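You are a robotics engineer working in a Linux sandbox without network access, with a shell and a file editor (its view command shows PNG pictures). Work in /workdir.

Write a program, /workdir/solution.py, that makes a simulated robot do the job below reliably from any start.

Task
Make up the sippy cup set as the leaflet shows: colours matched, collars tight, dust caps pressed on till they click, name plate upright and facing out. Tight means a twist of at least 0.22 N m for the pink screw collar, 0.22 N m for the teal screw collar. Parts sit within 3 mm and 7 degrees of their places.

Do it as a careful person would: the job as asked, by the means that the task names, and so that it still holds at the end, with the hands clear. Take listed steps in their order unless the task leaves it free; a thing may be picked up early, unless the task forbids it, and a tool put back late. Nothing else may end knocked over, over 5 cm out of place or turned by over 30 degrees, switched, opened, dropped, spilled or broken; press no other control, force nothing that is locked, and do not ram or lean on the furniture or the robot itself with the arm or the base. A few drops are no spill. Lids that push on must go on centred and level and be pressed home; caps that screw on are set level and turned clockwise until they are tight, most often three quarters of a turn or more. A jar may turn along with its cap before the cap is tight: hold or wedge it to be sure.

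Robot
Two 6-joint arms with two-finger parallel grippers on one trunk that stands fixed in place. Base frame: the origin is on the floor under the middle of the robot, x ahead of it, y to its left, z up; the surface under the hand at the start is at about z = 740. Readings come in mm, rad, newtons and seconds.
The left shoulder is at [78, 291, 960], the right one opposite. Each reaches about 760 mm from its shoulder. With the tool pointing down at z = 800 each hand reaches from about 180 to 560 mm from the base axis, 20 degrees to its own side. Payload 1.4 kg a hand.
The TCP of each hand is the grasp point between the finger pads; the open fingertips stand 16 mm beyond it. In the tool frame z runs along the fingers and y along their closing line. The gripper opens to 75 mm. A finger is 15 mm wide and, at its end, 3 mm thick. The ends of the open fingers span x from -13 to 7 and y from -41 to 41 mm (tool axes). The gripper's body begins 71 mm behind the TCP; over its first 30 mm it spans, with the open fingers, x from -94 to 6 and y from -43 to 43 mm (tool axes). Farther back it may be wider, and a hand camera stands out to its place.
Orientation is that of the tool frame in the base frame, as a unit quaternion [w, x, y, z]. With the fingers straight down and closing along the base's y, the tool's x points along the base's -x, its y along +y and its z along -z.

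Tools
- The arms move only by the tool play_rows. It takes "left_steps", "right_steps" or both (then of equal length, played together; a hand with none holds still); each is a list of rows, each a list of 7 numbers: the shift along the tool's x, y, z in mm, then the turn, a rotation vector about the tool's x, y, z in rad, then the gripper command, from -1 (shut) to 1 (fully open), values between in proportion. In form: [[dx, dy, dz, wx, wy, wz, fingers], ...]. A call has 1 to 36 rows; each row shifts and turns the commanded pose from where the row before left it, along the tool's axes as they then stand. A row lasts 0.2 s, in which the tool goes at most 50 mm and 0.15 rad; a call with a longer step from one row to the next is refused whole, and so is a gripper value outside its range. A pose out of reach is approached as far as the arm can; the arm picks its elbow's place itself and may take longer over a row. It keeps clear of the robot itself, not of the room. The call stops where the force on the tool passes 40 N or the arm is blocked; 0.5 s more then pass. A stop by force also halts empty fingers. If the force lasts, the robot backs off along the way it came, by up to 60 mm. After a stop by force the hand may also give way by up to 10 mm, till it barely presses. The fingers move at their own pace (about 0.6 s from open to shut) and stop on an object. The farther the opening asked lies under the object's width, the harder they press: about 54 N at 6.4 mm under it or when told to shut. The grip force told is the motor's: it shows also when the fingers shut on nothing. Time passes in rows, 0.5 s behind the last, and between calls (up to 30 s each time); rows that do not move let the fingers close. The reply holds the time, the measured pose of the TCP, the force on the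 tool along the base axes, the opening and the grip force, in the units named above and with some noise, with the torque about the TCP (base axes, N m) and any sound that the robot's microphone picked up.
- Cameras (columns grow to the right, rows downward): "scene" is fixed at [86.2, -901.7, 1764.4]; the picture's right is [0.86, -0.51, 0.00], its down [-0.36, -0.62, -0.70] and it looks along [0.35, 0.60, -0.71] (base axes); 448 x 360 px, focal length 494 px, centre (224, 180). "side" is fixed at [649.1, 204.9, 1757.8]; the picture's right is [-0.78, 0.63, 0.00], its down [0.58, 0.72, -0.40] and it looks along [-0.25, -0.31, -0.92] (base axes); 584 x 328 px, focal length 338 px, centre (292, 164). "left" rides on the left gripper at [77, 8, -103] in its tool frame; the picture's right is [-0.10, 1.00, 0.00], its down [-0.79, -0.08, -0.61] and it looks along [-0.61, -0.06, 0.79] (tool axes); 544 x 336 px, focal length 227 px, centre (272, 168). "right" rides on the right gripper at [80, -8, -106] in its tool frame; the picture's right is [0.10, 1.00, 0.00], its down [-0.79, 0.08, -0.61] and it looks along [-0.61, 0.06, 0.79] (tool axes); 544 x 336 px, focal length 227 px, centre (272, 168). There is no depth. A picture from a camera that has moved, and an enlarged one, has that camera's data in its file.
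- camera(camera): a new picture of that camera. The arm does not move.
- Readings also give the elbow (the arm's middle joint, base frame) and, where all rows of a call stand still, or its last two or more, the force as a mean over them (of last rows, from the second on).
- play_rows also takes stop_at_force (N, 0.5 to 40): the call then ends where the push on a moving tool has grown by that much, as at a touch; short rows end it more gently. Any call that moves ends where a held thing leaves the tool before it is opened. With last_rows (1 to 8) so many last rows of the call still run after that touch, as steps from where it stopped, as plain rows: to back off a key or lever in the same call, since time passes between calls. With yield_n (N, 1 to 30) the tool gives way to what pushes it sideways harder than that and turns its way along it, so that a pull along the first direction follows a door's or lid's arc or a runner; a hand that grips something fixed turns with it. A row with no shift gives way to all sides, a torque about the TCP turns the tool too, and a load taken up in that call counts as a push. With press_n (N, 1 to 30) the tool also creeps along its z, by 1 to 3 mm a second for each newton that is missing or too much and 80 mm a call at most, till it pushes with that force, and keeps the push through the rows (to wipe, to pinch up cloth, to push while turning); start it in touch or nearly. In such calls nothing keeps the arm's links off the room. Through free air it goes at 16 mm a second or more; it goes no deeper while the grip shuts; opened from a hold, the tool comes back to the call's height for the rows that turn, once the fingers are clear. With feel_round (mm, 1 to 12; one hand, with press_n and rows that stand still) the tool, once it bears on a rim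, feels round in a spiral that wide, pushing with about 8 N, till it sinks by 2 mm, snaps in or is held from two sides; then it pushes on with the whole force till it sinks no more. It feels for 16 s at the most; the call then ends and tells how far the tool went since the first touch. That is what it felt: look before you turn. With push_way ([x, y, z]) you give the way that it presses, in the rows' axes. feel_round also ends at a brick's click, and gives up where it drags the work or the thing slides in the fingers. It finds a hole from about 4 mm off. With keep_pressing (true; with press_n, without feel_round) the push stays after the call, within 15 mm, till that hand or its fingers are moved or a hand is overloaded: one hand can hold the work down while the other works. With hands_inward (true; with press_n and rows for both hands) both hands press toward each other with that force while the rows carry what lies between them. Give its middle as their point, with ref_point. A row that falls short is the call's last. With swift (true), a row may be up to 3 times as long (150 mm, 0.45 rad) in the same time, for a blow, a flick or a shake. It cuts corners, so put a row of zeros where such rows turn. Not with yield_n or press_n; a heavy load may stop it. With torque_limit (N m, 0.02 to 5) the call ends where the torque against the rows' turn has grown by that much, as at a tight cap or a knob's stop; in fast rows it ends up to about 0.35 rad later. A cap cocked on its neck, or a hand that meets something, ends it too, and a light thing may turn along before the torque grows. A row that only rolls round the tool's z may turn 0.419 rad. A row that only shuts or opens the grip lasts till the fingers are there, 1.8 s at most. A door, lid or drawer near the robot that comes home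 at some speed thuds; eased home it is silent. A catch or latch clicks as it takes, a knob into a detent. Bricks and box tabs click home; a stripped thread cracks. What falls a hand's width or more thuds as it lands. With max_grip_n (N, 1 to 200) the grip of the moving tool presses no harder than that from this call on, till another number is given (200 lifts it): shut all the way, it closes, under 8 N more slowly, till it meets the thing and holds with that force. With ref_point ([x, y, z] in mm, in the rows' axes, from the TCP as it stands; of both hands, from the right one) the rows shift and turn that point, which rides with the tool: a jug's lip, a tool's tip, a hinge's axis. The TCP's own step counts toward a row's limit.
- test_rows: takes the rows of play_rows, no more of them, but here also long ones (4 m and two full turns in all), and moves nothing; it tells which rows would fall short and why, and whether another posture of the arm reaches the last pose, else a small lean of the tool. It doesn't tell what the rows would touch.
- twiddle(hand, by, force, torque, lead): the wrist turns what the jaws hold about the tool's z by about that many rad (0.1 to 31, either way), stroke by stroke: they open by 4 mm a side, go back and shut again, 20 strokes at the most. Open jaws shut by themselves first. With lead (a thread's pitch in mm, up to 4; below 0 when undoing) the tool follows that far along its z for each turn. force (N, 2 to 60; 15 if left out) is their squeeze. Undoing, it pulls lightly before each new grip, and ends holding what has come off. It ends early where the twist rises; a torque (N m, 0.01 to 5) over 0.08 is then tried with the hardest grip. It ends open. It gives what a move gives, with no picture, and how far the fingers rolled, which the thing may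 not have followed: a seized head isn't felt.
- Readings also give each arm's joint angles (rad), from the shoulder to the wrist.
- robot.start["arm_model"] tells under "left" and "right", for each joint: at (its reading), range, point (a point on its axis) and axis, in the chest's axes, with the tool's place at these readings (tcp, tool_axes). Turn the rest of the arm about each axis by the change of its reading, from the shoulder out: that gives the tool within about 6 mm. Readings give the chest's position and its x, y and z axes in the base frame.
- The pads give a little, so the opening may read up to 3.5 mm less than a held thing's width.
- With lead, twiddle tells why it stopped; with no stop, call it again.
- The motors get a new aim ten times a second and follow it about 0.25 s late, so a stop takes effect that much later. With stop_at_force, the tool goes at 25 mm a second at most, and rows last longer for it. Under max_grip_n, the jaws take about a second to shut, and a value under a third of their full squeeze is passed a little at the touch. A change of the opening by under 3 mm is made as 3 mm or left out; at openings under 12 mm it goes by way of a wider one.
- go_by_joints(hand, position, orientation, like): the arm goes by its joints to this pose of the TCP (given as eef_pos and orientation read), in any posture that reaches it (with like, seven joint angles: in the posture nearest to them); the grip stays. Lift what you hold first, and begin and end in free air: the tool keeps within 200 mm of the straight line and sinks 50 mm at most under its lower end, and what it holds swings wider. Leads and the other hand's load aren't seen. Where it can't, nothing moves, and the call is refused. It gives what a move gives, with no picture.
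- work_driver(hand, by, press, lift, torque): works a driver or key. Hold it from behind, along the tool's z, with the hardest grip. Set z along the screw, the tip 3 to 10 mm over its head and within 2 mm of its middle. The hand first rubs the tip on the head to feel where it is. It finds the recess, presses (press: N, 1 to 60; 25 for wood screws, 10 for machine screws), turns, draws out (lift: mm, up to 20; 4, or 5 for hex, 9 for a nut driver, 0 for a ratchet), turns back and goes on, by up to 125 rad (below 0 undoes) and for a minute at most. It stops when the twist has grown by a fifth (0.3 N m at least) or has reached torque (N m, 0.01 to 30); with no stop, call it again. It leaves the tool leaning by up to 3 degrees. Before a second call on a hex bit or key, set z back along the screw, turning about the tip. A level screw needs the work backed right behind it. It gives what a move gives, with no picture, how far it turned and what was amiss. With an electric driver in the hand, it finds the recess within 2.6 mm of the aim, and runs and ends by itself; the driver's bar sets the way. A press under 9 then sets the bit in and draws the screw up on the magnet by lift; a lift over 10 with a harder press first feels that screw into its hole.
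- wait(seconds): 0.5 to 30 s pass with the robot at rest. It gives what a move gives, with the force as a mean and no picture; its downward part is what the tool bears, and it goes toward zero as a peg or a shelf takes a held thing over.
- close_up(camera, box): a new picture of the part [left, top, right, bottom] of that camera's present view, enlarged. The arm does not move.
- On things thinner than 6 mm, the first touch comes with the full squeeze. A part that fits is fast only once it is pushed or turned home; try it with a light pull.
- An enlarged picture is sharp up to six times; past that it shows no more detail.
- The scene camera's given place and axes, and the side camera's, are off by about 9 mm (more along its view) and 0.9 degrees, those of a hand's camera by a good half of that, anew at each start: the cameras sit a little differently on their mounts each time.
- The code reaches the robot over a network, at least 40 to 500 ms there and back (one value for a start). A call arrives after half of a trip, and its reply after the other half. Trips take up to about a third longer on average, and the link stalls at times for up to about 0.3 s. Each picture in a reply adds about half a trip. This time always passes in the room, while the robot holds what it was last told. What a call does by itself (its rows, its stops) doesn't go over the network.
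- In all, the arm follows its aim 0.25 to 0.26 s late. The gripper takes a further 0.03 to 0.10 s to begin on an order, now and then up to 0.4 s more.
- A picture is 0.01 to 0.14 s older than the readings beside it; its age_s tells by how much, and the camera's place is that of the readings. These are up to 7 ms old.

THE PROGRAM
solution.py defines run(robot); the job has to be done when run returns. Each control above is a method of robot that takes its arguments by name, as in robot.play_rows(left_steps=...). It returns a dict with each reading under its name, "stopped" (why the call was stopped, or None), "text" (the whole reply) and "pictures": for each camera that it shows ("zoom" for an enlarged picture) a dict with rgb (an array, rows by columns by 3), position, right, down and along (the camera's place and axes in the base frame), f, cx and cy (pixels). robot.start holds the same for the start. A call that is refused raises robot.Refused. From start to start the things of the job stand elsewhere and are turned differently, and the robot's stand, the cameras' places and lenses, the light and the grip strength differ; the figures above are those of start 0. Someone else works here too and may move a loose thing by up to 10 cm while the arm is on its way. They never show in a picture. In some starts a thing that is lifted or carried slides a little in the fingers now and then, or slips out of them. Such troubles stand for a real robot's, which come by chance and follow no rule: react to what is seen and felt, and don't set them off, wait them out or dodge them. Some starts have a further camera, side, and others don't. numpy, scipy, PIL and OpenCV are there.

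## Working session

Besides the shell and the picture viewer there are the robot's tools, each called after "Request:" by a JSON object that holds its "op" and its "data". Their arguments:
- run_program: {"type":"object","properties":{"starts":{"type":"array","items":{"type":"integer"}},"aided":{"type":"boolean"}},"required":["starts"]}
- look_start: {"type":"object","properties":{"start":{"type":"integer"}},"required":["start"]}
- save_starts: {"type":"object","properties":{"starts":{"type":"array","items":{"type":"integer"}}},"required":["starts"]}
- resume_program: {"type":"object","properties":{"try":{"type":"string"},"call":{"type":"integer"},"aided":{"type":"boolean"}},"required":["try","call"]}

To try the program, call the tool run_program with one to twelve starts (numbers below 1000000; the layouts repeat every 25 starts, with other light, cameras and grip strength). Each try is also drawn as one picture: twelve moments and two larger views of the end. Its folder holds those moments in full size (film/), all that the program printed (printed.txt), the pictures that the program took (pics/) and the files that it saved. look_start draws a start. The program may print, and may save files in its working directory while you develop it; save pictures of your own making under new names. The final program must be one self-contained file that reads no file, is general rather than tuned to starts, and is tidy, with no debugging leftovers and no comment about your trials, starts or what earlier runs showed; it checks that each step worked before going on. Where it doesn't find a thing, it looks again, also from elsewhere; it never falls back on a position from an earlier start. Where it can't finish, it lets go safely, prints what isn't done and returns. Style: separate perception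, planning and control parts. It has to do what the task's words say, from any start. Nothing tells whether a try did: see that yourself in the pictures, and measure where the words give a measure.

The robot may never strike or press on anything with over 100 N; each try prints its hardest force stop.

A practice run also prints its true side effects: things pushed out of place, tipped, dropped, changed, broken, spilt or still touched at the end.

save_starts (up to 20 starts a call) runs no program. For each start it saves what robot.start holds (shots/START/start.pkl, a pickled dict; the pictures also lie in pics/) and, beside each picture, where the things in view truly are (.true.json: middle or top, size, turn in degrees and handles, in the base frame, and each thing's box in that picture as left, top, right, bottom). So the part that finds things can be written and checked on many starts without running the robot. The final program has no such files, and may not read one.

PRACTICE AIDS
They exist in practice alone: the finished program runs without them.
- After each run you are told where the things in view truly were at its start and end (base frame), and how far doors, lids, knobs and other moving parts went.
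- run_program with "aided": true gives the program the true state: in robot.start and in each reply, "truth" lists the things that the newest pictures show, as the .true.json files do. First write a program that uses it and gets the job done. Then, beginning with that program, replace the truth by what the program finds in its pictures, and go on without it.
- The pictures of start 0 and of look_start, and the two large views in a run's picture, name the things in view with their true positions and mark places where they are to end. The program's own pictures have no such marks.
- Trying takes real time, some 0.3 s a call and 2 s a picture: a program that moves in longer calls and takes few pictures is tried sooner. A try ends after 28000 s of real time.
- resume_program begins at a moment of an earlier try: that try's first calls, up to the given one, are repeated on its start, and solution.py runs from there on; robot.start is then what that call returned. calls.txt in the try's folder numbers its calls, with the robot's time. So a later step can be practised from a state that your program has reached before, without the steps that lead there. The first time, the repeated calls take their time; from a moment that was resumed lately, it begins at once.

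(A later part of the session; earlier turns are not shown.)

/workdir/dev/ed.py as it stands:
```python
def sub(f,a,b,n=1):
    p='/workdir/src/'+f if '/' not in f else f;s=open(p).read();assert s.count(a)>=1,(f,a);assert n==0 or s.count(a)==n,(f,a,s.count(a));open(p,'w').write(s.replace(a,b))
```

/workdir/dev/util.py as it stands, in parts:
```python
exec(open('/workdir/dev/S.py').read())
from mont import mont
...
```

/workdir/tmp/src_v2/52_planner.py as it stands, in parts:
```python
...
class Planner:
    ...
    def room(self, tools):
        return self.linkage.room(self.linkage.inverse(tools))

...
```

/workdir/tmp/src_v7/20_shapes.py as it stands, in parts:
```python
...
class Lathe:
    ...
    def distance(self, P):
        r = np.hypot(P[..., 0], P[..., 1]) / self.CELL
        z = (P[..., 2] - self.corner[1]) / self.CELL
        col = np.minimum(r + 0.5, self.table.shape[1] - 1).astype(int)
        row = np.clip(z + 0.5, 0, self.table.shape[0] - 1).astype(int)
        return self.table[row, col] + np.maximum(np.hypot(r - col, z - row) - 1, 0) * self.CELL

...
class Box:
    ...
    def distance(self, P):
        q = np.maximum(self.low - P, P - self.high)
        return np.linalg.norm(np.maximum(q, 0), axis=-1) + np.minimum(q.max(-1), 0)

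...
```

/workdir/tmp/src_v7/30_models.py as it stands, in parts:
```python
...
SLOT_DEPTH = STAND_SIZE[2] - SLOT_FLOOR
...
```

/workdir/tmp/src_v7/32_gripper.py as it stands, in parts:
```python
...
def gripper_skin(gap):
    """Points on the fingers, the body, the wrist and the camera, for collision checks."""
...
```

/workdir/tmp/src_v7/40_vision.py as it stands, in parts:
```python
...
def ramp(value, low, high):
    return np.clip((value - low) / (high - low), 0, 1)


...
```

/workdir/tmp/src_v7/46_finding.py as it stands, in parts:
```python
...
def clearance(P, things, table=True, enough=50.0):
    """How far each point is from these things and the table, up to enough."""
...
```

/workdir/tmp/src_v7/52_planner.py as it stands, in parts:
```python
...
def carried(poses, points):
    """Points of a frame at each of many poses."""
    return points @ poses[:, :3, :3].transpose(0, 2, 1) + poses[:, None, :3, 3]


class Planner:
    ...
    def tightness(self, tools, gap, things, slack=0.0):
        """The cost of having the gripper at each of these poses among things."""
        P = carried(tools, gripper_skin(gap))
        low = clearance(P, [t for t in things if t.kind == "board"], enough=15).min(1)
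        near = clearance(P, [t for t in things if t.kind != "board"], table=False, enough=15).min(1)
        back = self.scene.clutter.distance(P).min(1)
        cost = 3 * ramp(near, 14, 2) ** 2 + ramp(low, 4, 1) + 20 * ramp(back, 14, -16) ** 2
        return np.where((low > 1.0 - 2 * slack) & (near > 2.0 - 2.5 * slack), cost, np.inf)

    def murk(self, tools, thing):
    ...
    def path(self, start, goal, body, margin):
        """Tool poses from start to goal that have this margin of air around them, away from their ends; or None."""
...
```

```bash
cd /workdir; cat src/32_gripper.py src/50_grasps.py src/70_arm.py
```

```text
# ======================================================================
# The gripper, in the tool frame. A finger's y counts from its inner face.
# ======================================================================

OPENING = 75.0
FINGER_FRONT = 8.0
PAD_MIDDLE, CAMERA_AT = np.array([0.0, 0.0, 9.0]), np.array([78.0, 0.0, -104.0])
FINGER_BACK_EDGE = np.array([(6.7, 1.5, 14.8), (7.15, 6.4, -13.9), (7.6, 23.0, -54.8)])
FINGER_FAR_EDGE = np.array([(-6.4, -0.15, 14.5), (-23.85, 0.15, -5.8), (-55.9, 2.6, -41.5)])
# Cross sections from the tip back: z, x of the far edge, and the thickness at the near and at the far edge.
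FINGER_SECTIONS = np.array([(16, -7, 3, 3), (-6, -24, 6, 4), (-14, -32, 7, 4), (-41, -57, 18, 7),
                            (-52, -94, 24, 10), (-71, -94, 27, 10)], float)


def both_fingers(points, gap):
    side = np.asarray(points, float) + [0, gap / 2, 0]
    return np.stack([side, side * [1, -1, 1]])


def finger_section(z, far, near_thickness, far_thickness):
    return np.array([(7, 0, z), (7, near_thickness, z), (far, far_thickness, z), (far, 0, z)])


class Fingers:
    """The outline that the open fingers show to their camera."""

    lines, middle, radius = None, np.zeros(3), 40.0

    def distance(self, P):
        return np.linalg.norm(P, axis=-1) - self.radius

    def edges(self, eye, spacing):
        tip = both_fingers([(6.1, 0.3, 13.9), (6.1, 2.1, 13.9)], OPENING)
        chains = [*both_fingers(FINGER_BACK_EDGE, OPENING), *both_fingers(FINGER_FAR_EDGE, OPENING), *tip]
        return joined([stroke(a, b, spacing / 2, 0.3) for chain in chains for a, b in zip(chain, chain[1:])])


SHAPES["fingers"] = Fingers()


def gripper_pieces(gap):
    """Corners of convex pieces that together cover the gripper."""
    sections = [finger_section(*s) for s in FINGER_SECTIONS]
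    pieces = [piece for a, b in zip(sections, sections[1:]) for piece in both_fingers(np.vstack([a, b]), gap)]
    return pieces + [np.array(list(itertools.product((-94, 7), (-50, 50), (-58, -75))), float)]


BODY, CAMERA = Box((-94, -43, -165), (6, 43, -68)), Box((62, -24, -124), (98, 24, -90))
# The robot's own front in the base frame: the shelf that the arms stand on, and their feet.
TRUNK = Shape(Box((0, -432, 700), (163, 432, 853)), Box((0, -360, 853), (120, 360, 990)))


@functools.cache
def gripper_skin(gap):
    """Points on the fingers, the body, the wrist and the camera, for collision checks."""
    finger = []
    for z in (16, 12, 8, 3, -3, -10, -18, -27, -36, -45, -55, -68):
        corners = finger_section(*[np.interp(-z, -FINGER_SECTIONS[:, 0], column) for column in FINGER_SECTIONS.T])
        for a, b in ((corners[0], corners[3]), (corners[1], corners[2])):
            finger += list(np.linspace(a, b, int(length(b - a) / (6 if z > 0 else 14)) + 2))
    rod = stroke((10, 0, -115), (62, 0, -115), 14)[0]
    return np.vstack([*both_fingers(finger, gap), BODY.skin(22), CAMERA.skin(18), rod])
# ======================================================================
# Planning: the ways to handle each kind of thing.
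# ======================================================================

# How hard a kind is gripped (N) and from how far it is approached; how high it is lifted to come clear of its seat,
# how high over the seat it is lined up for the last time, and how high it is let go.
Handling = collections.namedtuple("Handling", "squeeze stand_off lift entry drop")
HANDLING = {
    "cup": Handling(25, 90, 25, 17, 0.5),
    "ring": Handling(18, 50, 32, 27, 4.0),
    "spout": Handling(10, 55, 20, 9, 0.7),
    "collar": Handling(25, 50, 38, 11, 0.3),
    "cap": Handling(12, 60, 32, 9, 1.3),
    "plate": Handling(48, 50, 24, 17.5, 6.0),
}


class Grasp:
    """A tool pose in a thing's frame, with the thing's width there and a cost.

    The pads meet the thing at a point that lies depth beyond the TCP. Grasps of one family differ only
    by a symmetry of the thing, so that it can be taken with one and set down with another.
    """

    def __init__(self, family, point, depth, width, yaw, tilt, skew=0, roll=0, cost=0.0):
        twist = frame(R=rot([skew * DEG, 0, 0]) @ rot(UP * roll * DEG))
        self.tool = pointing(point, yaw * DEG, tilt * DEG) @ twist @ frame((0, 0, -depth))
        self.family, self.width, self.square = (family, tilt, skew, roll), width, not skew and not roll
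        self.cost = cost + (skew / 11) ** 2 + (max(abs(tilt - 15) - 10, 0) / 22) ** 2
        self.opening = min(width + 20, OPENING) if width else 0.0

    def as_held(self, held):
        """This grasp for a thing that truly sits at held in the hand."""
        other = copy.copy(self)
        other.tool, other.cost = inv(held), 0.0
        return other


def contact(toe, depth, tilt):
    """Where the pads meet a thing's axis when the fingertips reach down to the height toe."""
    return UP * (toe + (16 - depth) * abs(np.cos(tilt * DEG)) + 7 * abs(np.sin(tilt * DEG)))


def round_grasps(toe, depth, width, tilts=range(-35, 92, 7), skews=(0, -10, 10, -20, 20)):
    return [Grasp(toe, contact(toe, depth, tilt), depth, width, yaw, tilt, skew)
            for yaw in range(0, 360, 15) for tilt in tilts for skew in skews]


def ring_grasps():
    """Across the rim, clear of the handles; or, for a ring that lies on its side, by the faces of its rim."""
    across = [Grasp(yaw % 180, contact(43, 11, tilt), 11, 58, yaw, tilt, skew,
                    cost=(max(abs(yaw % 180 - 90) - 40, 0) / 20) ** 2)
              for yaw in (*range(34, 147, 8), *range(214, 327, 8))
              for tilt in range(-49, 57, 7) for skew in (0, -12, 12)]
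    by_faces = [Grasp(yaw % 180, rot(UP * yaw * DEG) @ (-26, 0, 50), 10, 8, yaw, tilt, roll=roll)
                for yaw in (*range(45, 136, 15), *range(225, 316, 15)) for tilt in (80, 90) for roll in (-90, 90)]
    return across + by_faces


def plate_grasps():
    """By its faces, near its upper edge."""
    return [Grasp((x, yaw), (x, 0, 38), 10, PLATE_SIZE[1], yaw, tilt, cost=(x / 20) ** 2)
            for x in range(-32, 33, 8) for yaw in (0, 180) for tilt in range(-10, 51, 5)]


GRASPS = {
    "cup": (round_grasps(52, 0, 58, range(-70, 77, 7), (0, -10, 10))
            + round_grasps(9, 5, 58, range(90, 141, 7), (0, -10, 10))),
    "ring": ring_grasps(),
    "spout": round_grasps(11.6, 10, 23),
    "collar": round_grasps(2.5, 11, 56),
    "cap": round_grasps(3, 8, 48),
    "plate": plate_grasps(),
}
# Shut fingers, with the lowest corner of their tips just over the top of a cap. The wrist yields when they slant.
POKES = [Grasp(None, contact(CAP_HEIGHT + 4, 16, tilt) + rot(UP * yaw * DEG) @ (5, 0, 0), 16, 0, yaw, tilt,
               cost=(tilt / 20) ** 2)
         for yaw in range(0, 360, 15) for tilt in range(7, 50, 7)]
# ======================================================================
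# Control: one arm, moved by what its motors read.
# ======================================================================

class Arm:
    """Plays rows, and keeps track of the pose that the arm was last told to take and how far it sags from that."""

    MOST_ROWS = 36
    STIFFNESS = 2.3

    def __init__(self, robot, side):
        self.robot, self.side = robot, side
        chest = frame(robot.start["chest position"], np.transpose(robot.start["chest axes"]))
        self.linkage = Linkage(robot.start["arm_model"][side], chest)
        self.clicks = 0
        self.note(robot.start)
        self.aim, self.jaws = self.reading, 1.0
        self.sag, self.free_sag, self.steps = np.zeros(6), np.zeros(6), 0

    def note(self, reply):
        w, x, y, z = reply[self.side + "_orientation"]
        self.reading = frame(reply[self.side + "_eef_pos"], Rotation.from_quat([x, y, z, w]).as_matrix())
        self.gap = reply[self.side + "_finger_gap"]
        self.force = np.array(reply[self.side + "_contact_force"])
        self.moment = np.array(reply[self.side + "_moment"])
        self.clicks += bool(re.search("heard:.*(snap|click)", reply["text"]))

    @property
    def is_bumping(self):
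        """Whether the arm feels more than its own friction can account for."""
        return length(self.force) > 24 or length(self.moment) > 0.6

    def rows_through(self, poses, pace):
        rows, at = [], self.aim
        for pose in poses:
            step = difference(pose, at)
            n = int(np.ceil(max(length(step[:3]) / pace, length(step[3:]) / 0.13, 1e-6)))
            for i in range(n):
                axes = between(at, pose, i / n)[:3, :3]
                rows.append([*(step[:3] @ axes / n), *(step[3:] @ axes / n)])
            at = pose
        return rows

    def play(self, poses=(), pace=35.0, rest=1, **options):
        """Goes through poses at pace mm a row, then stands for some rows. Tells whether it stopped short."""
        rows = self.rows_through(poses, pace) + [[0.0] * 6] * rest
        rows = [[float(v) for v in (*row, self.jaws)] for row in rows]
        for first in range(0, len(rows), self.MOST_ROWS):
            reply = self.robot.play_rows(**{self.side + "_steps": rows[first:first + self.MOST_ROWS]}, **options)
            self.note(reply)
            if reply["stopped"] or "out of reach" in reply["text"]:
                self.aim = self.reading
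                return True
        self.aim = poses[-1] if len(poses) else self.aim
        return False

    def go(self, readings, **options):
        """Moves so that the motors read these poses in turn, allowing for how the arm sags and trails."""
        far = length(difference(readings[-1], self.reading)[:3]) > 8
        stopped = self.play([nudged(pose, self.sag) for pose in readings], **options)
        self.steps = 0 if far or stopped else self.steps + 1
        gain = (1.0, 0.7, 0.5, 0.35)[min(self.steps, 3)]
        self.sag = self.sag + gain * (difference(self.aim, self.reading) - self.sag)
        return stopped

    @contextlib.contextmanager
    def touching(self):
        """Keeps what the arm yields while it presses on something from counting as its sag afterwards."""
        self.free_sag = self.sag
        try:
            yield
        finally:
            self.sag, self.steps = self.free_sag, 0

    def bear(self, reading, force, **options):
        """Goes to a pose at whatever height presses down with about this force. The wrist's yield turns with it."""
        turn = rot(UP * difference(reading, self.reading)[5])
        self.sag, self.steps = self.free_sag + ((self.sag - self.free_sag).reshape(2, 3) @ turn.T).ravel(), 0
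        sink = np.clip((force - self.force[2]) / self.STIFFNESS, -4, 4)
        return self.go([shifted(reading, UP * (self.reading[2, 3] - sink - reading[2, 3]))], pace=5.0, **options)
```

```bash
cd /workdir; cat src/72_hand.py src/74_skills.py
```

```text
# ======================================================================
# Control: a hand, moved by where it truly is.
# ======================================================================

class Mishap(Exception):
    """A step did not go as planned; the job takes stock and tries again."""


class Hand:
    """An arm with its gripper and its camera.

    A held thing has its pose in the tool frame. A seat is a pose in the frame of an anchor, the thing it is on.
    """

    def __init__(self, robot, side, scene):
        self.side, self.sign, self.scene = side, 1 if side == "left" else -1, scene
        self.arm = Arm(robot, side)
        self.eye = Eye(robot, self.arm, scene)
        self.planner = Planner(self.eye.calibration.true_linkage, scene)
        self.grasp = self.handling = self.held = self.source = None
        self.grip_gap, self.parked = 0.0, False

    @property
    def load(self):
        """The held thing as it lies in the room."""
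        return self.held.at(self.eye.tool @ self.held.pose)

    def look(self, target=None, steps=(), spot=None):
        if not self.eye.look(target, self.held, steps, spot):
            raise Mishap(f"the {target.name} is not where it should be")

    def failure(self, tool, words):
        """A mishap that is blamed on a tool pose, so that the next try is made differently."""
        self.planner.failures.append(tool)
        return Mishap(words)

    def check(self, stopped, goal=None):
        """Raises a mishap if a move that should have met nothing lost its load or stopped short of its goal."""
        if self.held and self.arm.gap < 0.6 * self.grip_gap:
            name, self.held = self.held.name, None
            raise Mishap(f"the {name} slipped out of the fingers")
        if stopped:
            raise self.failure(self.eye.tool if goal is None else goal, f"the {self.side} arm stopped short")

    # ---- moving

    def follow(self, tools, pace):
        self.check(self.arm.go([self.eye.reading_for(tool) for tool in tools], pace=pace), tools[-1])

    def glide(self, tool, within=1.0):
        """Goes straight to a pose and settles on it."""
        wanted = self.eye.reading_for(tool)
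        for _ in range(7):
            miss = difference(wanted, self.arm.reading)
            if length(miss[:3] * [1, 1, 0.7]) < within and length(miss[3:]) < max(within, 0.8) * DEG:
                return
            self.check(self.arm.go([wanted], pace=14.0) or self.arm.is_bumping, tool)
        self.check(length(difference(wanted, self.arm.reading)[:3]) > within + 5, tool)

    def rise(self, height):
        self.glide(shifted(self.eye.tool, UP * height), within=2.5)

    def travel(self, tool, within=2.0):
        """Goes to a pose through free air."""
        body = gripper_skin(round(self.arm.gap))
        body = np.vstack([body, self.held.skin[::3]]) if self.held else body
        for margin, pace in ((25, 40.0), (12, 20.0), (4, 10.0)):
            path = self.planner.path(self.eye.tool, tool, body, margin)
            if path is not None:
                self.eye.fix, self.parked = np.eye(4), False
                self.follow(path, pace)
                return self.glide(tool, within)
        raise self.failure(tool, f"the {self.side} arm has no free way")

    def park(self):
        if not self.parked:
            self.travel(self.eye.calibration.tool(pointing((230, self.sign * 430, 1000), self.sign * 0.5, 0)), 15)
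            self.parked = True

    def open(self, gap=OPENING):
        self.held, jaws = None, 2 * gap / OPENING - 1
        if jaws != self.arm.jaws:
            self.arm.jaws = jaws
            self.check(self.arm.play(rest=2))

    def inspect(self, thing, viewpoint, steps=()):
        self.open()
        self.travel(viewpoint, within=6)
        self.look(thing, steps)

    # ---- taking

    def approach(self, thing, grasp):
        """Brings the fingers to a thing, making sure on the way of where it lies."""
        planned, self.handling = thing.pose @ grasp.tool, HANDLING[thing.kind]
        self.open(grasp.opening)
        self.travel(backed(planned, self.handling.stand_off), within=3)
        for distance in (14, 0):
            self.look(thing, () if thing.name in self.scene.riders or thing.kind == "plate" else PUSHED)
            if self.scene.stale:
                raise Mishap("something has been moved")
            miss = difference(thing.pose @ grasp.tool, planned)
            if length(miss[:3]) > 10 or length(miss[3:]) > 12 * DEG:
                raise Mishap(f"the {thing.name} lies differently")
            self.grasp = grasp
            self.glide(backed(thing.pose @ grasp.tool, distance), within=1.5 if distance else 1.0)

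    def grip(self, thing, grasp, force):
        self.approach(thing, grasp)
        self.arm.jaws = -1.0
        self.check(self.arm.play(rest=3, max_grip_n=force))
        self.grip_gap = self.arm.gap
        if not max(grasp.width - 5, 1) < self.grip_gap < grasp.width + 5:
            raise self.failure(self.eye.tool, f"the fingers missed the {thing.name}")

    def withdraw(self):
        """Opens the fingers and backs them away from what they were at."""
        grasp, self.grasp = self.grasp, None
        if grasp:
            self.open(grasp.opening)
            self.glide(backed(self.eye.tool, self.handling.stand_off), within=3)

    def take(self, thing, grasp):
        """Grips a thing and lifts it."""
        self.grip(thing, grasp, HANDLING[thing.kind].squeeze)
        held = inv(self.eye.tool) @ thing.pose
        held = shifted(held, [0, -apply(held @ grasp.tool, PAD_MIDDLE)[1], 0])
        swing = 0.7 if thing.kind == "plate" else 4
        self.held, self.source = thing.at(held, spread((1.5, 0.7, 1.5), (2.5, swing, 1.5))), thing.pose
        self.scene.remove(thing)
        self.rise(self.handling.lift)
        self.look()

    # ---- setting down

    def best_hold(self, pose, spin=True):
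        """The cost of setting the held thing down at a pose, and which of its like ways round is best for that."""
        kind = self.held.kind
        yaws = np.arange(0, 360, 360 if not spin or kind == "plate" else 5 if kind in ROUND else 180) * DEG
        holds = [self.grasp.as_held(self.held.pose @ level_frame(0, 0, 0, yaw)) for yaw in yaws]
        thing = self.held.at(shifted(pose, UP * self.handling.drop))
        cost, hold = self.planner.best(thing, holds, self.handling.lift - self.handling.drop, slack=1.0)
        return cost, inv(hold.tool)

    def over(self, anchor, seat, height):
        """The tool pose that has the held thing at a height over a seat."""
        return shifted(anchor.pose @ seat, UP * height) @ inv(self.held.pose)

    def look_at_seat(self, anchor, seat):
        steps = () if anchor.name in self.scene.riders else PUSHED
        self.look(None if anchor.kind == "board" else anchor, steps, (anchor.pose @ seat)[:3, 3])

    def line_up(self, anchor, seat, height, within):
        """Brings the held thing to a height over its seat, by sight."""
        for _ in range(4):
            self.look_at_seat(anchor, seat)
            miss = difference(shifted(anchor.pose @ seat, UP * height), self.load.pose)
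            askew = length(miss[3:5] if self.held.kind in ROUND else miss[3:])
            if length(miss[:2]) < within and abs(miss[2]) < 2 and askew < 1.5 * DEG:
                return
            if askew > 10 * DEG and np.isinf(self.best_hold(anchor.pose @ seat, spin=False)[0]):
                raise Mishap(f"the {self.held.name} has swung round in the fingers")
            self.glide(self.over(anchor, seat, height), within=0.8 * within)

    def lower(self, anchor, seat, height, firmness=15.0):
        """Lowers the held thing over its seat in short steps, and wiggles it if it lags, until it is borne up."""
        wanted, sag = self.eye.reading_for(self.over(anchor, seat, height)), self.arm.sag
        fall, free = self.arm.reading[2, 3] - wanted[2, 3], self.arm.force[2]
        offsets = [UP * above for above in np.linspace(fall, 0, int(abs(fall) / 3.2) + 2)[1:]]
        for i, offset in enumerate(offsets + list(1.5 * compass(8)[::3])):
            if offset[:2].any() and self.arm.reading[2, 3] < wanted[2, 3] + 1.2:
                return
            self.check(self.arm.go([shifted(wanted, offset)], pace=2.5))
            free = free if i else max(free, self.arm.force[2])
            if self.arm.force[2] > free + firmness:
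                break
        self.arm.sag = sag

    def drop_in(self, anchor, seat, firmness):
        self.line_up(anchor, seat, self.handling.entry, 2.0 if anchor.kind == "board" else 0.8)
        self.lower(anchor, seat, self.handling.drop, firmness)

    def peck(self, anchor, seat, stops, corner):
        """Dips the plate's corner at its slot, each time by the same way less the last miss. Tells if it went in."""
        readings = [self.eye.reading_for(self.over(anchor, *stop)) for stop in stops]
        for _ in range(6):
            with self.arm.touching():
                self.check(self.arm.go(readings, pace=3.0))
            self.look_at_seat(anchor, seat)
            _, aside, height = apply(inv(anchor.pose @ seat) @ self.load.pose, corner)
            if abs(aside) < 0.9 and height < SLOT_DEPTH - 2.5:
                return True
            mend = -np.sign(aside) * max(0.8 * abs(aside), 0.6) * (anchor.pose @ seat)[:3, 1]
            readings = [shifted(reading, mend) for reading in readings]
        return False

    def slot_in(self, anchor, seat, firmness):
        """Puts one lower corner of the plate into its slot, slides it to the slot's end and lowers the other one."""
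        end = np.sign(apply(inv(self.held.pose), CAMERA_AT)[0])
        corner = [end * PLATE_SIZE[0] / 2, 0, 0]

        def cocked(degrees, inside):
            return seat @ shifted(turned(np.eye(4), [0, end * degrees * DEG, 0], corner), [-end * inside, 0, 0])

        self.line_up(anchor, cocked(7, 4), self.handling.entry, 1.2)
        stops = (cocked(7, 4), 24), (cocked(7, 10), 24), (cocked(7, 4), 20), (cocked(7, 4), 7)
        if self.peck(anchor, seat, stops, corner):
            for degrees in (7, 1):
                with self.arm.touching():
                    self.follow([self.over(anchor, cocked(degrees, -5), 8)], 2.5)
            self.lower(anchor, cocked(0, -2), self.handling.drop, firmness)

    def set_down(self, anchor, seat):
        """Carries the held thing to a seat and lets go of it there. Gives the thing as it then lies."""
        cost, self.held.pose = self.best_hold(anchor.pose @ seat)
        if np.isinf(cost):
            raise Mishap(f"the {self.held.name} cannot be set down as it is held")
        self.travel(self.over(anchor, seat, self.handling.lift))
        self.line_up(anchor, seat, self.handling.lift, 1.5)
        self.lower(anchor, seat, self.handling.entry)
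        for firmness in (7, 10, 13):
            (self.slot_in if self.held.kind == "plate" else self.drop_in)(anchor, seat, firmness)
            self.look_at_seat(anchor, seat)
            if sits(self.load, shifted(anchor.pose @ seat, UP * self.handling.drop)):
                thing = self.held.at(anchor.pose @ seat, spread(1.5, 3))
                thing = self.scene.put(seated(thing, thing.pose) if thing.kind == "plate" else thing)
                self.withdraw()
                return thing
            self.rise(max(self.handling.entry - (self.load.pose - anchor.pose @ seat)[2, 3], 4))
        raise self.failure(self.eye.tool, f"the {self.held.name} will not go home")

    def abandon(self):
        """Lowers the held thing until it meets something, and lets go."""
        self.arm.play([shifted(self.arm.aim, UP * (TABLE_Z - self.load.skin[:, 2].min()))], 5.0, stop_at_force=8)
        self.withdraw()
# ======================================================================
# Control: screwing a collar down, turning a ring and pressing a cap on.
# ======================================================================

TIGHT_TWIST = 0.22
STROKE = 150 * DEG
# The collar runs down under a light press. Under the hard one, the cup's foot takes more than the tight twist.
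LIGHT_PRESS, HARD_PRESS, CAP_PRESS = 14.0, 31.0, 36.0


class Thread:
    """What has been felt while screwing one collar down. Twists count from that of free running."""

    RUN_IN, LONGEST_RUN = 120 * DEG, 620 * DEG

    def __init__(self):
        self.angle, self.running, self.twists = 0.0, [], []

    def note(self, step, twist):
        self.angle += step
        if self.angle <= self.RUN_IN:
            self.running.append(twist)
        else:
            self.twists.append(twist - np.median(self.running))

    @property
    def snug(self):
        return self.angle > self.LONGEST_RUN or max(self.twists, default=0) > 0.6 * TIGHT_TWIST

    @property
    def tight(self):
        twists = np.array(self.twists) / TIGHT_TWIST
        return np.sum(twists > 1.3) >= 3 or np.any(twists > 2.0)


def screw(hand, collar, grasp, angle, thread):
    """One clockwise stroke on a collar, pressing it down so that the cup stays. It ends early when it is tight."""
    hand.grip(collar, grasp, 45)
    arm, start, axis, turn = hand.arm, hand.eye.tool, collar.middle, 0.0

    def tool():
        return shifted(turned(start, -UP * turn, axis), -UP * THREAD_PITCH * turn / (2 * np.pi))

    with arm.touching():
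        waited, stopped = 0, None
        while turn < angle and not (thread.tight or stopped):
            press, step = (HARD_PRESS, 4 * DEG) if thread.snug else (LIGHT_PRESS, 10 * DEG)
            waited = waited + 1 if arm.force[2] < press - 5 and waited < 5 else 0
            step = 0.0 if waited else min(step, angle - turn)
            turn += step
            stopped = arm.bear(hand.eye.reading_for(tool()), press, torque_limit=0.6)
            if step:
                thread.note(step, arm.moment[2] + np.cross((hand.eye.tool[:3, 3] - axis) / 1000, arm.force)[2])
    hand.follow([tool()], 5.0)
    hand.withdraw()


def swivel(hand, ring, grasp, angle):
    """Turns a ring on its cup."""
    hand.grip(ring, grasp, 10)
    angles = np.linspace(0, angle, int(abs(angle) / (8 * DEG)) + 2)[1:]
    tools = [turned(hand.eye.tool, UP * a, ring.middle) for a in angles]
    hand.follow(tools, 8.0)
    hand.glide(tools[-1])
    hand.withdraw()


def press_on(hand, cap, poke):
    """Presses a cap down with shut fingertips, ever harder, until it clicks."""
    hand.approach(cap, poke)
    arm, clicks, over = hand.arm, hand.arm.clicks, hand.eye.tool
    with arm.touching():
        for _ in range(30):
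            if arm.bear(hand.eye.reading_for(over), CAP_PRESS) or arm.clicks > clicks:
                break
        else:
            arm.go([shifted(arm.reading, -6 * UP)], pace=6.0)
    hand.follow([over], 8.0)
    hand.withdraw()
```

```bash
cd /workdir; cat src/80_job.py src/90_run.py; cat dev/t_plan2.py
```

```text
# ======================================================================
# The job.
# ======================================================================

# Where each hand looks from: x, y to its own side, z, yaw to its own side and outward tilt in degrees.
LOOKOUTS = [(305, 250, 980, 0, 0), (305, 430, 980, 10, 0), (305, 70, 980, -10, 3),
            (440, 250, 975, 0, 25), (430, 70, 975, -10, 25), (440, 420, 975, 5, 25)]
MOST_MOVES = 24
# How many mishaps a step may have before the other colour gets its turn, round by round.
PATIENCE = (1, 2, 3)


class Job:
    """Each step is a method that makes one move toward its end and tells whether that is reached."""

    def __init__(self, robot):
        self.scene = Scene()
        self.hands = {side: Hand(robot, side, self.scene) for side in ("left", "right")}
        self.planners = {side: hand.planner for side, hand in self.hands.items()}
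        self.threads, self.clicked = {}, set()

    def use(self, side):
        """Gives a hand, with the other one out of its way."""
        for hand in self.hands.values():
            if hand.side != side:
                hand.park()
        return self.hands[side]

    def choose(self, plan, what):
        """The hand for which a planning function gives the least cost, and what it planned."""
        plans = {side: plan(planner) for side, planner in self.planners.items()}
        side = min(plans, key=lambda s: plans[s][0] + 2 * self.hands[s].parked)
        if np.isinf(plans[side][0]):
            raise Mishap(f"no hand can {what}")
        return self.use(side), plans[side][1]

    # ---- taking stock

    def shoot(self, hand, swerve=0):
        """Pictures of a hand's side of the table, each with the arm's reading."""
        hand.open()
        shots = []
        for x, y, z, yaw, tilt in LOOKOUTS:
            reading = pointing((x, hand.sign * y - 1.5 * swerve, z), (hand.sign * yaw + swerve) * DEG, tilt * DEG)
            tool = hand.eye.calibration.tool(reading)
            if np.isfinite(hand.planner.strain(tool[None], slack=1.0)[0]):
                hand.travel(tool, within=25)
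                shots.append((hand.eye.picture(), hand.arm.reading))
        return shots

    def overviews(self, swerve):
        return [hand.eye.overview(*shot) for hand in map(self.use, self.hands) for shot in self.shoot(hand, swerve)]

    def first_views(self):
        """Looks the table over with both hands, and learns the cameras, the board's place and the clutter."""
        shots = []
        for hand in map(self.use, self.hands):
            own = self.shoot(hand)
            hand.eye.adapt([picture for picture, _ in own])
            shots += [(hand.eye, picture, reading) for picture, reading in own]
        self.scene.put(Thing("board", "board", guess_board([eye.view(picture) for eye, picture, _ in shots])))
        views = [eye.overview(picture, reading) for eye, picture, reading in shots]
        self.scene.clutter = Clutter(views)
        return views

    def survey(self):
        """Finds all the loose things. Where a part is missing, it looks from other sides as well."""
        views = self.overviews(0) if "board" in self.scene.things else self.first_views()
        self.scene.take_stock(views)
        for swerve in (35, -35):
            if any(thing.kind != "block" for thing in self.scene.missing()):
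                views += self.overviews(swerve)
                self.scene.take_stock(views)

    def part(self, name):
        if name not in self.scene.things:
            raise Mishap(f"the {name} is not to be seen")
        return self.scene.things[name]

    def inspect(self, thing, steps=(), axis=None):
        hand, viewpoint = self.choose(lambda planner: planner.viewpoint(thing, axis), f"look at the {thing.name}")
        hand.inspect(thing, viewpoint, steps)

    # ---- steps

    def seat(self, thing):
        """What a part goes on, and its pose in the frame of that."""
        self.scene.carry_riders()
        anchor, seat = self.scene.seat(thing)
        return self.part(anchor), seat

    def place(self, kind, colour):
        """Brings a part to its seat, by way of other places and the other hand if need be."""
        thing = self.part(f"{colour} {kind}".strip())
        if thing.name in self.scene.riders:
            return True
        anchor, seat = self.seat(thing)
        if not sits(thing, anchor.pose @ seat):
            move = plan_move(thing, anchor.pose @ seat, self.scene, self.planners)
            if move is None:
                raise Mishap(f"no hand can bring the {thing.name} to its place")
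            hand = self.use(move.side)
            hand.take(thing, move.grasp)
            if not move.final:
                self.put_by(hand, move.pose)
                return False
            thing = hand.set_down(anchor, seat)
            if kind != "plate" and hand.eye.look(thing, steps=ASKEW) and sits(thing, anchor.pose @ seat):
                return self.mount(thing)
        self.inspect(thing, askew(thing), thing.pose[:3, 1] if kind == "plate" else None)
        return sits(thing, anchor.pose @ seat) and self.mount(thing)

    def mount(self, thing):
        anchor, seat = self.seat(thing)
        spin = heading(thing.pose) - heading(anchor.pose) if thing.kind == "ring" else 0
        self.scene.mount(thing, turned(anchor.pose @ seat, UP * spin))
        return True

    def put_by(self, hand, pose):
        anchor = support(pose, self.scene)
        thing = hand.set_down(anchor, inv(anchor.pose) @ pose)
        if thing.kind == "plate":
            hand.look(thing)
        else:
            hand.look(thing, ASKEW)
            self.scene.put(stood(thing, self.scene.others(thing)))

    def screw_on(self, colour):
        name = f"{colour} collar"
        if name not in self.scene.riders:
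            self.threads[colour] = Thread()
        if not self.place("collar", colour):
            return False
        collar, cup, thread = self.part(name), self.part(f"{colour} cup"), self.threads[colour]
        hand, (grasp, angle) = self.choose(lambda planner: planner.turn(collar, -STROKE), f"turn the {name}")
        screw(hand, collar, grasp, -angle, thread)
        hand.look(collar)
        height = (collar.pose - cup.pose)[2, 3]
        self.scene.mount(collar, shifted(cup.pose, UP * height))
        if thread.tight and height > COLLAR_DOWN + 3:
            thread.twists.clear()
        return thread.tight

    def square_ring(self, colour):
        """Turns a ring until its handles run along the stand."""
        ring = self.part(f"{colour} ring")
        self.inspect(ring)
        angle = wrap(heading(self.part("stand").pose) - heading(ring.pose), np.pi)
        cup, seat = self.seat(ring)
        self.scene.mount(ring, turned(cup.pose @ seat, -UP * angle))
        if abs(angle) < 3 * DEG:
            return True
        hand, (grasp, angle) = self.choose(lambda planner: planner.turn(ring, angle), f"turn the {ring.name}")
        swivel(hand, ring, grasp, angle)
        self.scene.mount(ring, turned(ring.pose, UP * angle))
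        return False

    def cap_on(self, colour):
        name = f"{colour} cap"
        with self.listening(name):
            if not self.place("cap", colour):
                return False
        if name not in self.clicked:
            cap = self.part(name)
            hand, poke = self.choose(lambda planner: planner.best(cap, POKES), f"press the {name}")
            with self.listening(name):
                press_on(hand, cap, poke)
        if name not in self.clicked:
            del self.scene.riders[name]
            raise Mishap(f"the {name} did not click")
        return True

    @contextlib.contextmanager
    def listening(self, name):
        """Notes a part as clicked home if a click is heard meanwhile."""
        before = [hand.arm.clicks for hand in self.hands.values()]
        try:
            yield
        finally:
            if before != [hand.arm.clicks for hand in self.hands.values()]:
                self.clicked.add(name)

    # ---- carrying the steps out

    def free_hands(self):
        """Sets down whatever is held and backs both hands off."""
        for hand in self.hands.values():
            if hand.held:
                with contextlib.suppress(Mishap):
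                    hand.rise(hand.handling.lift)
            if hand.held:
                stations = sorted(way_stations(hand.load, self.scene), key=lambda pose: hand.best_hold(pose)[0])
                for pose in stations[:2] + [hand.source]:
                    with contextlib.suppress(Mishap):
                        if hand.held:
                            self.put_by(hand, pose)
            with contextlib.suppress(Mishap):
                if hand.held:
                    hand.abandon()
                hand.withdraw()

    def achieve(self, step, colour, patience):
        """Repeats a step until it is done or has had so many mishaps. Tells whether it got done."""
        for _ in range(MOST_MOVES):
            try:
                if self.scene.stale:
                    self.survey()
                if step(colour):
                    return True
            except Mishap as mishap:
                print(f"Taking stock: {mishap}.")
                self.free_hands()
                patience, self.scene.stale = patience - 1, True
                if not patience:
                    break
        return False

    def make_up(self):
        """Does the leaflet's steps in their order. Gives those that are not done."""
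        stages = [("put the {} cup into its well", functools.partial(self.place, "cup"), COLOURS),
                  ("put on the {} handle ring", functools.partial(self.place, "ring"), COLOURS),
                  ("put a spout on the {} cup", functools.partial(self.place, "spout"), COLOURS),
                  ("screw the {} collar tight", self.screw_on, COLOURS),
                  ("turn the {} handles along the stand", self.square_ring, COLOURS),
                  ("put the name plate into its slot", functools.partial(self.place, "plate"), [""]),
                  ("press on the {} dust cap", self.cap_on, COLOURS),
                  ("leave the {} handles along the stand", self.square_ring, COLOURS)]
        undone, stuck = [], set()
        for words, step, colours in stages:
            left = [colour for colour in colours if colour not in stuck]
            for patience in PATIENCE:
                left = [colour for colour in left if not self.achieve(step, colour, patience)]
            undone += [words.format(colour) for colour in colours if colour in left or colour in stuck]
            if step != self.square_ring:
                stuck.update(left)
        return undone

    def clear_off(self):
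        self.free_hands()
        for hand in self.hands.values():
            with contextlib.suppress(Mishap):
                hand.park()
def run(robot):
    job = Job(robot)
    try:
        undone = job.make_up()
    finally:
        job.clear_off()
    print("Not done: " + "; ".join(undone) + "." if undone else "The sippy cup set is made up.")
from util import *
import glob as G
def world(d):
    F=sorted(G.glob(d+'/state_*.pkl'),key=lambda s:int(s.split('_')[-1][:-4]));n=d.split('start')[-1]
    cache='/workdir/tmp/world2_%s.pkl'%n
    if not os.path.exists(cache):
        f=sorted(G.glob(d+'/survey_*.pkl'),key=lambda s:int(s.split('_')[-1][:-4]))[0];VV,things,_,_=pickle.load(open(f,'rb'));V=[]
        for png,f,c,pose,mount in VV:
            v=View(dict(rgb=cv2.imdecode(png,1),f=f,cx=c[0]+.5,cy=c[1]+.5),pose);v.block_gripper(mount,75);V.append(v)
        sc=Scene();sc.put(Thing(*things[0]));sc.clutter=Clutter(V);sc.take_stock(V)
        pickle.dump(([(t.name,t.kind,t.pose,t.doubt,t.colour) for t in sc.others()],sc.clutter.outside),open(cache,'wb'))
    things,out=pickle.load(open(cache,'rb'));sc=Scene();sc.things={a[0]:Thing(*a) for a in things};sc.clutter.outside=out
    s0=pickle.load(open(d+'/start.pkl','rb'));S=pickle.load(open(F[-1],'rb'));PL={}
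    for s,h in S['hands'].items():
        c=Calibration(Linkage(s0['arm_model'][s],frame(s0['chest position'],np.array(s0['chest axes']).T)),h['told']);c.mount=h['mount'];c.sights=h['sights'];c.fit_offsets();PL[s]=Planner(c.true_linkage,sc)
    return n,sc,PL
@functools.cache
def dense(gap):
    f=[]
    for z in np.arange(16,-69,-3.):
        c=finger_section(*[np.interp(-z,-FINGER_SECTIONS[:,0],col) for col in FINGER_SECTIONS.T])
        for a,b in zip(c,np.roll(c,1,0)): f+=list(np.linspace(a,b,int(length(b-a)/3)+2))
    return np.vstack([*both_fingers(f,gap),BODY.skin(4),CAMERA.skin(4)])
def gap(t,pose,g,sc):
    P=apply(pose@g.tool,dense(g.opening));r=[(o.distance(P).min(),o.name) for o in sc.others(t) if o.kind!='board']+[(sc.clutter.distance(P).min()+8,'clutter')]
    return min(r)
def dry(sc,PL):
    S=sc.things['stand'].pose;o='';t0=time.time();moves=0
    for nm in ['teal cup','pink cup','teal ring','pink ring','teal spout','pink spout','teal collar','pink collar','plate','teal cap','pink cap']:
        if nm not in sc.things: o+=' | %s MISSING'%nm;continue
        t=sc.things[nm];k=t.kind
        g=S@frame((0,SLOT_Y,SLOT_FLOOR)) if k=='plate' else S@frame((*WELLS[nm[:4]],WELL_FLOOR+{'cup':0,'ring':40.5,'spout':104.3,'collar':105.5,'cap':116}[k]))
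        for i in range(4):
            m=plan_move(t,g,sc,PL);moves+=1
            if m is None: o+=' | %s NONE'%nm;break
            d,who=gap(t,t.pose,m.grasp,sc);f=m.grasp.family
            if d<7: o+=' | %s %s%d~%s %.0f'%(nm[0]+nm[5:8],m.side[0],f[1],who,d)
            t.pose=m.pose
            if m.final: break
        t.pose=g
        if k=='collar':
            c,(gr,a)=PL['right'].turn(t,-STROKE);t.pose=shifted(g,-5.5*UP)
            if -a<90*DEG or c>6: o+=' | T%.0f c%.0f'%(-a/DEG,c)
    return 'm%d'%moves+o+' T%.0f'%(time.time()-t0)
if __name__=='__main__':
    D=[d for r in sys.argv[2].split(',') for d in sorted(G.glob('/workdir/runs/%s*'%r))]
    for d in D[int(sys.argv[1])::2]:
        n,sc,PL=world(d);print(n,dry(sc,PL),flush=True)
```

```bash
cd /workdir; cat src/48_scene.py src/49_eye.py; sed -n 1,200p src/20_shapes.py | grep -n "def clearance" -A22; grep -n "def clearance" -A22 src/*.py | head -40
```

```text
# ======================================================================
# Perception: all that is known about the table.
# ======================================================================

COLOURS = ("teal", "pink")
# How much a part may differ from where its seat says it is, along and about its own axes.
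PLAY = {"ring": spread((1, 1, 0.5), (0.5, 0.5, 4)), "collar": spread((1, 1, 1.5), (0.2, 0.2, 1)),
        "cap": spread(1, (2, 2, 1)), "plate": spread((0.5, 0.7, 0.2), (1.5, 0.2, 0.3))}
NO_PLAY = spread((1, 1, 0.2), (0.1, 0.1, 1))


def seated(thing, pose):
    """A thing on a seat, with the play that it has there."""
    axes = linalg.block_diag(pose[:3, :3], pose[:3, :3])
    return thing.at(pose, axes @ PLAY.get(thing.kind, NO_PLAY) @ axes.T)


def is_over(thing, base, size):
    return np.all(np.abs(apply(inv(base.pose), thing.middle)[:2]) < np.array(size[:2]) / 2)


def holder_seats(scene):
    return [scene.things["board"].pose @ level_frame(*HOLDER_AT, yaw) for yaw in (0, np.pi)]


def kit():
    """The things to find, the big ones first because they hide the others. A spout is named after its cup."""
    things = [Thing("stand", "stand", colour="wood")]
    things += [Thing(f"block {n}", "block", colour="wood") for n in (1, 2)]
    for kind, shade in (("cup", "pale "), ("ring", ""), ("collar", ""), ("cap", "pale ")):
        things += [Thing(f"{colour} {kind}", kind, colour=shade + colour) for colour in COLOURS]
    things += [Thing(f"{colour} spout", "spout", colour="white") for colour in COLOURS]
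    return things + [Thing("plate", "plate", colour="purple")]


class Scene:
    """The things whose place is known, by name. The parts that are in the set ride on the stand."""

    def __init__(self):
        self.things, self.riders, self.clutter = {}, {}, Clutter([])
        self.strayed, self.stale = set(), True

    def others(self, *things):
        names = [thing.name for thing in things]
        return [other for other in self.things.values() if other.name not in names]

    def put(self, thing):
        known = self.things.setdefault(thing.name, thing)
        known.pose, known.doubt = thing.pose, thing.doubt
        return known

    def remove(self, thing):
        self.things.pop(thing.name, None)
        self.riders.pop(thing.name, None)

    def mount(self, thing, pose):
        self.put(seated(thing, pose))
        self.riders[thing.name] = inv(self.things["stand"].pose) @ pose

    def carry_riders(self):
        for name, seat in self.riders.items():
            self.things[name].pose = self.things["stand"].pose @ seat

    def stack(self, thing):
        """A thing, and the parts of the set that stand on it if it is the stand or a cup."""
        riders = [self.things[name] for name in self.riders if name != thing.name]
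        if thing.kind == "cup" and thing.name in self.riders:
            return [thing] + [rider for rider in riders if rider.name.split()[0] == thing.name.split()[0]]
        return [thing] + riders * (thing.kind == "stand")

    def is_on_stand(self, thing):
        stand = self.things.get("stand", thing)
        return stand is not thing and is_over(thing, stand, STAND_SIZE)

    def move_board(self, motion):
        """Notes that the board has slid, with all that is on it."""
        board = self.things["board"]
        for thing in [thing for thing in self.others() if is_over(thing, board, BOARD_SIZE)]:
            thing.pose = motion @ thing.pose

    def watch(self, view, target, load):
        """Notes that the scene is stale if a bystander has left its place, once for each of them."""
        for thing in self.others():
            loose = thing.kind not in ("board", "plate") and thing.name not in self.riders
            if loose and thing is not target and thing.name not in self.strayed:
                if has_strayed(thing, view, self.others() + load):
                    self.strayed.add(thing.name)
                    self.stale = True

    def seat(self, thing):
        """The name of what a part goes on, and the part's pose in the frame of that."""
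        colour = thing.name.split()[0]
        if thing.kind == "plate":
            return "stand", frame((0, SLOT_Y, SLOT_FLOOR))
        if thing.kind == "cup":
            return "stand", frame((*WELLS[colour], WELL_FLOOR))
        anchor, height = SEATS[thing.kind]
        return f"{colour} {anchor}", frame(UP * height)

    def searches(self, thing, views):
        """Ever wider searches for a thing. Each gives the score that is good enough for it, and its finds."""
        others = self.others(thing)

        def tried(guesses, reach, turn=2):
            seen = [(guess, best_views(views, guess.middle, others)) for guess in guesses]
            return [judge(guess, near, others, reach, turn) for guess, near in seen if near]

        anchor, seat = self.seat(thing) if thing.kind not in ("stand", "block") else (None, None)
        seats = [self.things[anchor].pose @ seat] if anchor in {"stand", *self.riders} & self.things.keys() else []
        if thing.kind == "plate":
            yield 1.2 * BELIEVABLE, tried([seated(thing, pose) for pose in holder_seats(self) + seats], 0)
        poses = [self.things[thing.name].pose] if thing.name in self.things else []
        if thing.kind == "block":
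            poses += [frame((*t.middle[:2], BOARD_Z)) for t in others if t.kind == "ring" and t.name not in self.riders]
        yield 1.5 * BELIEVABLE, tried(map(thing.at, poses), 2.5)
        yield BELIEVABLE, candidates(thing, views, others, hunches(thing, views, others, self.clutter))
        for on_seat in map(thing.at, seats):
            steps = askew(on_seat) + SPUN * (thing.kind == "ring")
            yield BELIEVABLE, tried([thing.at(on_seat.after(step)) for step in steps], 3, 5)

    def find(self, thing, views):
        """Looks for a thing in located pictures, and notes where it is or that it is missing."""
        best = BELIEVABLE, None
        for enough, finds in self.searches(thing, views):
            best = max([best, *finds], key=lambda find: find[0])
            if best[0] > enough:
                break
        if best[1]:
            self.put(best[1])
        elif not (thing.kind == "stand" and self.riders):
            self.remove(thing)

    def take_stock(self, views):
        """Finds all the loose things, and then once more those that were hidden by the others."""
        for thing in kit():
            if thing.name not in self.riders:
                self.find(thing, views)
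            self.carry_riders()
        for thing in self.missing():
            self.find(thing, views)
        self.stale = False

    def missing(self):
        return [thing for thing in kit() if thing.name not in self.things]
# ======================================================================
# Perception: what a hand's camera tells.
# ======================================================================

class Eye:
    """The camera on one hand. It keeps track of where that hand truly is."""

    def __init__(self, robot, arm, scene):
        self.robot, self.arm, self.scene = robot, arm, scene
        told_mount = inv(arm.reading) @ View(robot.start["pictures"][arm.side]).pose
        self.calibration = Calibration(arm.linkage, told_mount)
        self.balance, self.fix = 1.0, np.eye(4)

    @property
    def tool(self):
        return self.fix @ self.calibration.tool(self.arm.reading)

    def reading_for(self, tool):
        return self.calibration.reading(inv(self.fix) @ tool)

    def picture(self):
        return self.robot.camera(camera=self.arm.side)["pictures"][self.arm.side]

    def adapt(self, pictures):
        """Learns the camera's colour cast and its seat on the hand, from pictures taken with open fingers."""
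        self.balance = np.median([white_balance(picture["rgb"]) for picture in pictures], axis=0)
        self.calibration.fit_mount([View(picture, None, self.balance) for picture in pictures])

    def view(self, picture, pose=None):
        view = View(picture, pose, self.balance)
        view.block_gripper(self.calibration.mount, self.arm.gap)
        return view

    def locate(self, picture, reading, others):
        """Makes a view of a picture by finding its camera from the board. Gives it with the camera's doubt."""
        prior, doubt = self.calibration.camera(reading)
        view, board = self.view(picture, prior), self.scene.things["board"]
        fit = locate_camera(view, board, others, doubt)
        slide = board_slide(view, prior, board, others, doubt, fit) if self.calibration.is_learned else None
        if slide is not None:
            self.scene.move_board(slide)
            view.pose = prior
            fit = locate_camera(view, board, others, doubt)
        return view, fit.doubt()

    def overview(self, picture, reading):
        view, doubt = self.locate(picture, reading, self.scene.others())
        self.calibration.learn(reading, view.pose, doubt)
        return view

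    def close_up(self, view, P):
        """An enlarged view of these points."""
        uv = view.project(P)[0]
        middle, half = (uv.min(0) + uv.max(0)) / 2, np.maximum(np.ptp(uv, axis=0) / 2 + 14, 45)
        middle = np.clip(middle, 30, view.size - 30)
        box = [int(v) for v in (*np.maximum(middle - half, 0), *np.minimum(middle + half, view.size))]
        return self.view(self.robot.close_up(camera=self.arm.side, box=box)["pictures"]["zoom"], view.pose)

    def follow(self, stack, steps, views, load, doubt):
        """Tracks a thing, with others that stand on it. Gives the fit's quality and the camera's doubt."""
        scene, thing = self.scene, stack[0]
        whole, ground = grouped(stack), [scene.things["board"]]
        if scene.is_on_stand(thing):
            rest = grouped([part for part in scene.stack(scene.things["stand"]) if part not in stack])
            ground.append(rest.at(rest.pose))
        quality, doubt = track(whole, steps, views, ground, scene.others(*stack) + load, doubt)
        thing.pose = whole.pose
        if thing.kind == "stand":
            scene.carry_riders()
        return quality, doubt

    def look(self, target=None, held=None, steps=(), spot=None):
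        """Measures the camera, a held thing and a target, near a spot on it. Tells whether the target is there."""
        scene, mount = self.scene, self.calibration.mount
        load = [held.at(self.tool @ held.pose)] if held else []
        view, doubt = self.locate(self.picture(), self.arm.reading, scene.others() + load)
        if target and scene.is_on_stand(target):
            doubt = self.follow(scene.stack(scene.things["stand"]), PUSHED, [view], load, doubt)[1]
        P = [apply(view.pose @ inv(mount), held.skin)] if held else []
        if target:
            P.append(target.skin if spot is None else target.skin[np.linalg.norm(target.skin - spot, axis=1) < 55])
        views = [self.close_up(view, np.vstack(P)), view]
        if held:
            held.pose = track_held(held, views[0], mount, scene.others())[1]
            load = [held.at(view.pose @ inv(mount) @ held.pose)]
        there = True
        if target:
            if target.kind == "ring" and target.name in scene.riders:
                target.pose = spun(target, views, scene.others())
            stack = scene.stack(target) if target.kind == "cup" else [target]
            quality, doubt = self.follow(stack, steps, views, load, doubt)
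            there = quality >= BELIEVABLE * (0.7 if target.name in scene.riders else 1)
            if target.name not in scene.riders and target.kind not in ("stand", "spout", "plate"):
                there = there and colour_share(target, views[:1], scene.others() + load) > 0.15
        scene.watch(view, target, load)
        self.calibration.learn(self.arm.reading, view.pose, doubt)
        self.fix = view.pose @ inv(self.calibration.camera(self.arm.reading)[0])
        return there
src/46_finding.py:20:def clearance(P, things, table=True, enough=50.0):
src/46_finding.py-21-    """How far each point is from these things and the table, up to enough."""
src/46_finding.py-22-    gaps = np.minimum(P[..., 2] - TABLE_Z, enough) if table else np.full(P.shape[:-1], float(enough))
src/46_finding.py-23-    for thing in things:
src/46_finding.py-24-        offset = P - thing.middle
src/46_finding.py-25-        near = np.einsum("...i,...i", offset, offset) < (thing.shape.radius + enough) ** 2
src/46_finding.py-26-        if near.any():
src/46_finding.py-27-            gaps[near] = np.minimum(gaps[near], thing.distance(P[near]))
src/46_finding.py-28-    return gaps
src/46_finding.py-29-
src/46_finding.py-30-
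src/46_finding.py-31-def colour_map(views, colour, z):
src/46_finding.py-32-    """For each cell of the table, the share of views that show this colour at height z."""
src/46_finding.py-33-    P = CELLS + [0, 0, z]
src/46_finding.py-34-    votes, seen = np.zeros(P.shape[:2]), np.full(P.shape[:2], 0.6)
src/46_finding.py-35-    for view in views:
src/46_finding.py-36-        uv, depth = view.project(P)
src/46_finding.py-37-        weight = view.shows(P) * (depth < 520)
src/46_finding.py-38-        votes += weight * view.sample(view.tint(colour), uv)
src/46_finding.py-39-        seen += weight
src/46_finding.py-40-    return votes / seen
src/46_finding.py-41-
src/46_finding.py-42-
```

```bash
cd /workdir; cat > tmp/e1.py <<'EOF'
import sys; sys.path.insert(0,'/workdir/dev')
from ed import sub
sub('src/52_planner.py','''        """The cost of having the gripper at each of these poses among things."""
        P = carried(tools, gripper_skin(gap))
        low = clearance(P, [t for t in things if t.kind == "board"], enough=15).min(1)
        near = clearance(P, [t for t in things if t.kind != "board"], table=False, enough=15).min(1)
        back = self.scene.clutter.distance(P).min(1)
        cost = 3 * ramp(near, 14, 2) ** 2 + ramp(low, 4, 1) + 20 * ramp(back, 14, -16) ** 2
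        return np.where((low > 1.0 - 2 * slack) & (near > 2.0 - 2.5 * slack), cost, np.inf)
''','''        """The cost of having the gripper at each of these poses among things. Its bulky end needs more room."""
        skin = gripper_skin(gap)
        P = carried(tools, skin)
        low = clearance(P, [t for t in things if t.kind == "board"], enough=15).min(1)
        near = clearance(P, [t for t in things if t.kind != "board"], table=False, enough=22)
        crowding = np.maximum(14 + 7 * ramp(skin[:, 2], 0, -60) - near, 0).max(1) / 12
        back = self.scene.clutter.distance(P).min(1)
        cost = 3 * crowding ** 2 + ramp(low, 4, 1) + 20 * ramp(back, 14, -16) ** 2
        return np.where((low > 1.0 - 2 * slack) & (near.min(1) > 2.0 - 2.5 * slack), cost, np.inf)
''')
sub('src/72_hand.py','if abs(aside) < 0.9 and height < SLOT_DEPTH - 2.5:','if height + 2 * abs(aside) < SLOT_DEPTH - 2:')
EOF
cat dev/ed.py; grep -n "SLOT_DEPTH\b" src/*.py; grep -n "def ramp" -A4 src/10_geometry.py; cat dev/py; head -20 dev/util.py
```

```text
def sub(f,a,b,n=1):
    p='/workdir/src/'+f if '/' not in f else f;s=open(p).read();assert s.count(a)>=1,(f,a);assert n==0 or s.count(a)==n,(f,a,s.count(a));open(p,'w').write(s.replace(a,b))
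src/30_models.py:14:SLOT_DEPTH = STAND_SIZE[2] - SLOT_FLOOR
src/72_hand.py:191:            if abs(aside) < 0.9 and height < SLOT_DEPTH - 2.5:
#!/bin/bash
export OMP_NUM_THREADS=1 OPENBLAS_NUM_THREADS=1
cd /workdir/dev; PYTHONPATH=/workdir/dev:$PYTHONPATH python3 "$@"
exec(open('/workdir/dev/S.py').read())
from mont import mont
from lib0 import start,truth
def draw(view,P,col=(255,0,0),scale=1,im=None,r=10):
    if im is None: im=cv2.resize(np.clip(view.rgb,0,255).astype('u1'),None,fx=scale,fy=scale,interpolation=cv2.INTER_CUBIC)
    for u in (view.project(P)[0]+.5)*scale-.5:
        if abs(u).max()<5000: cv2.circle(im,(int(u[0]*16),int(u[1]*16)),r,col,-1,cv2.LINE_AA,4)
    return im
def overlay(view,things,others=(),scale=1,px=5):
    im=draw(view,np.zeros((0,3)),scale=scale)
    for t in things:
        draw(view,t.outline(view,others,px)[0],(255,255,0),scale,im)
        if t.shape.lines is not None: draw(view,t.outline(view,others,lines=True)[0],(0,255,0),scale,im)
    return im
def quat(q): return Rotation.from_quat([q[1],q[2],q[3],q[0]]).as_matrix()
```

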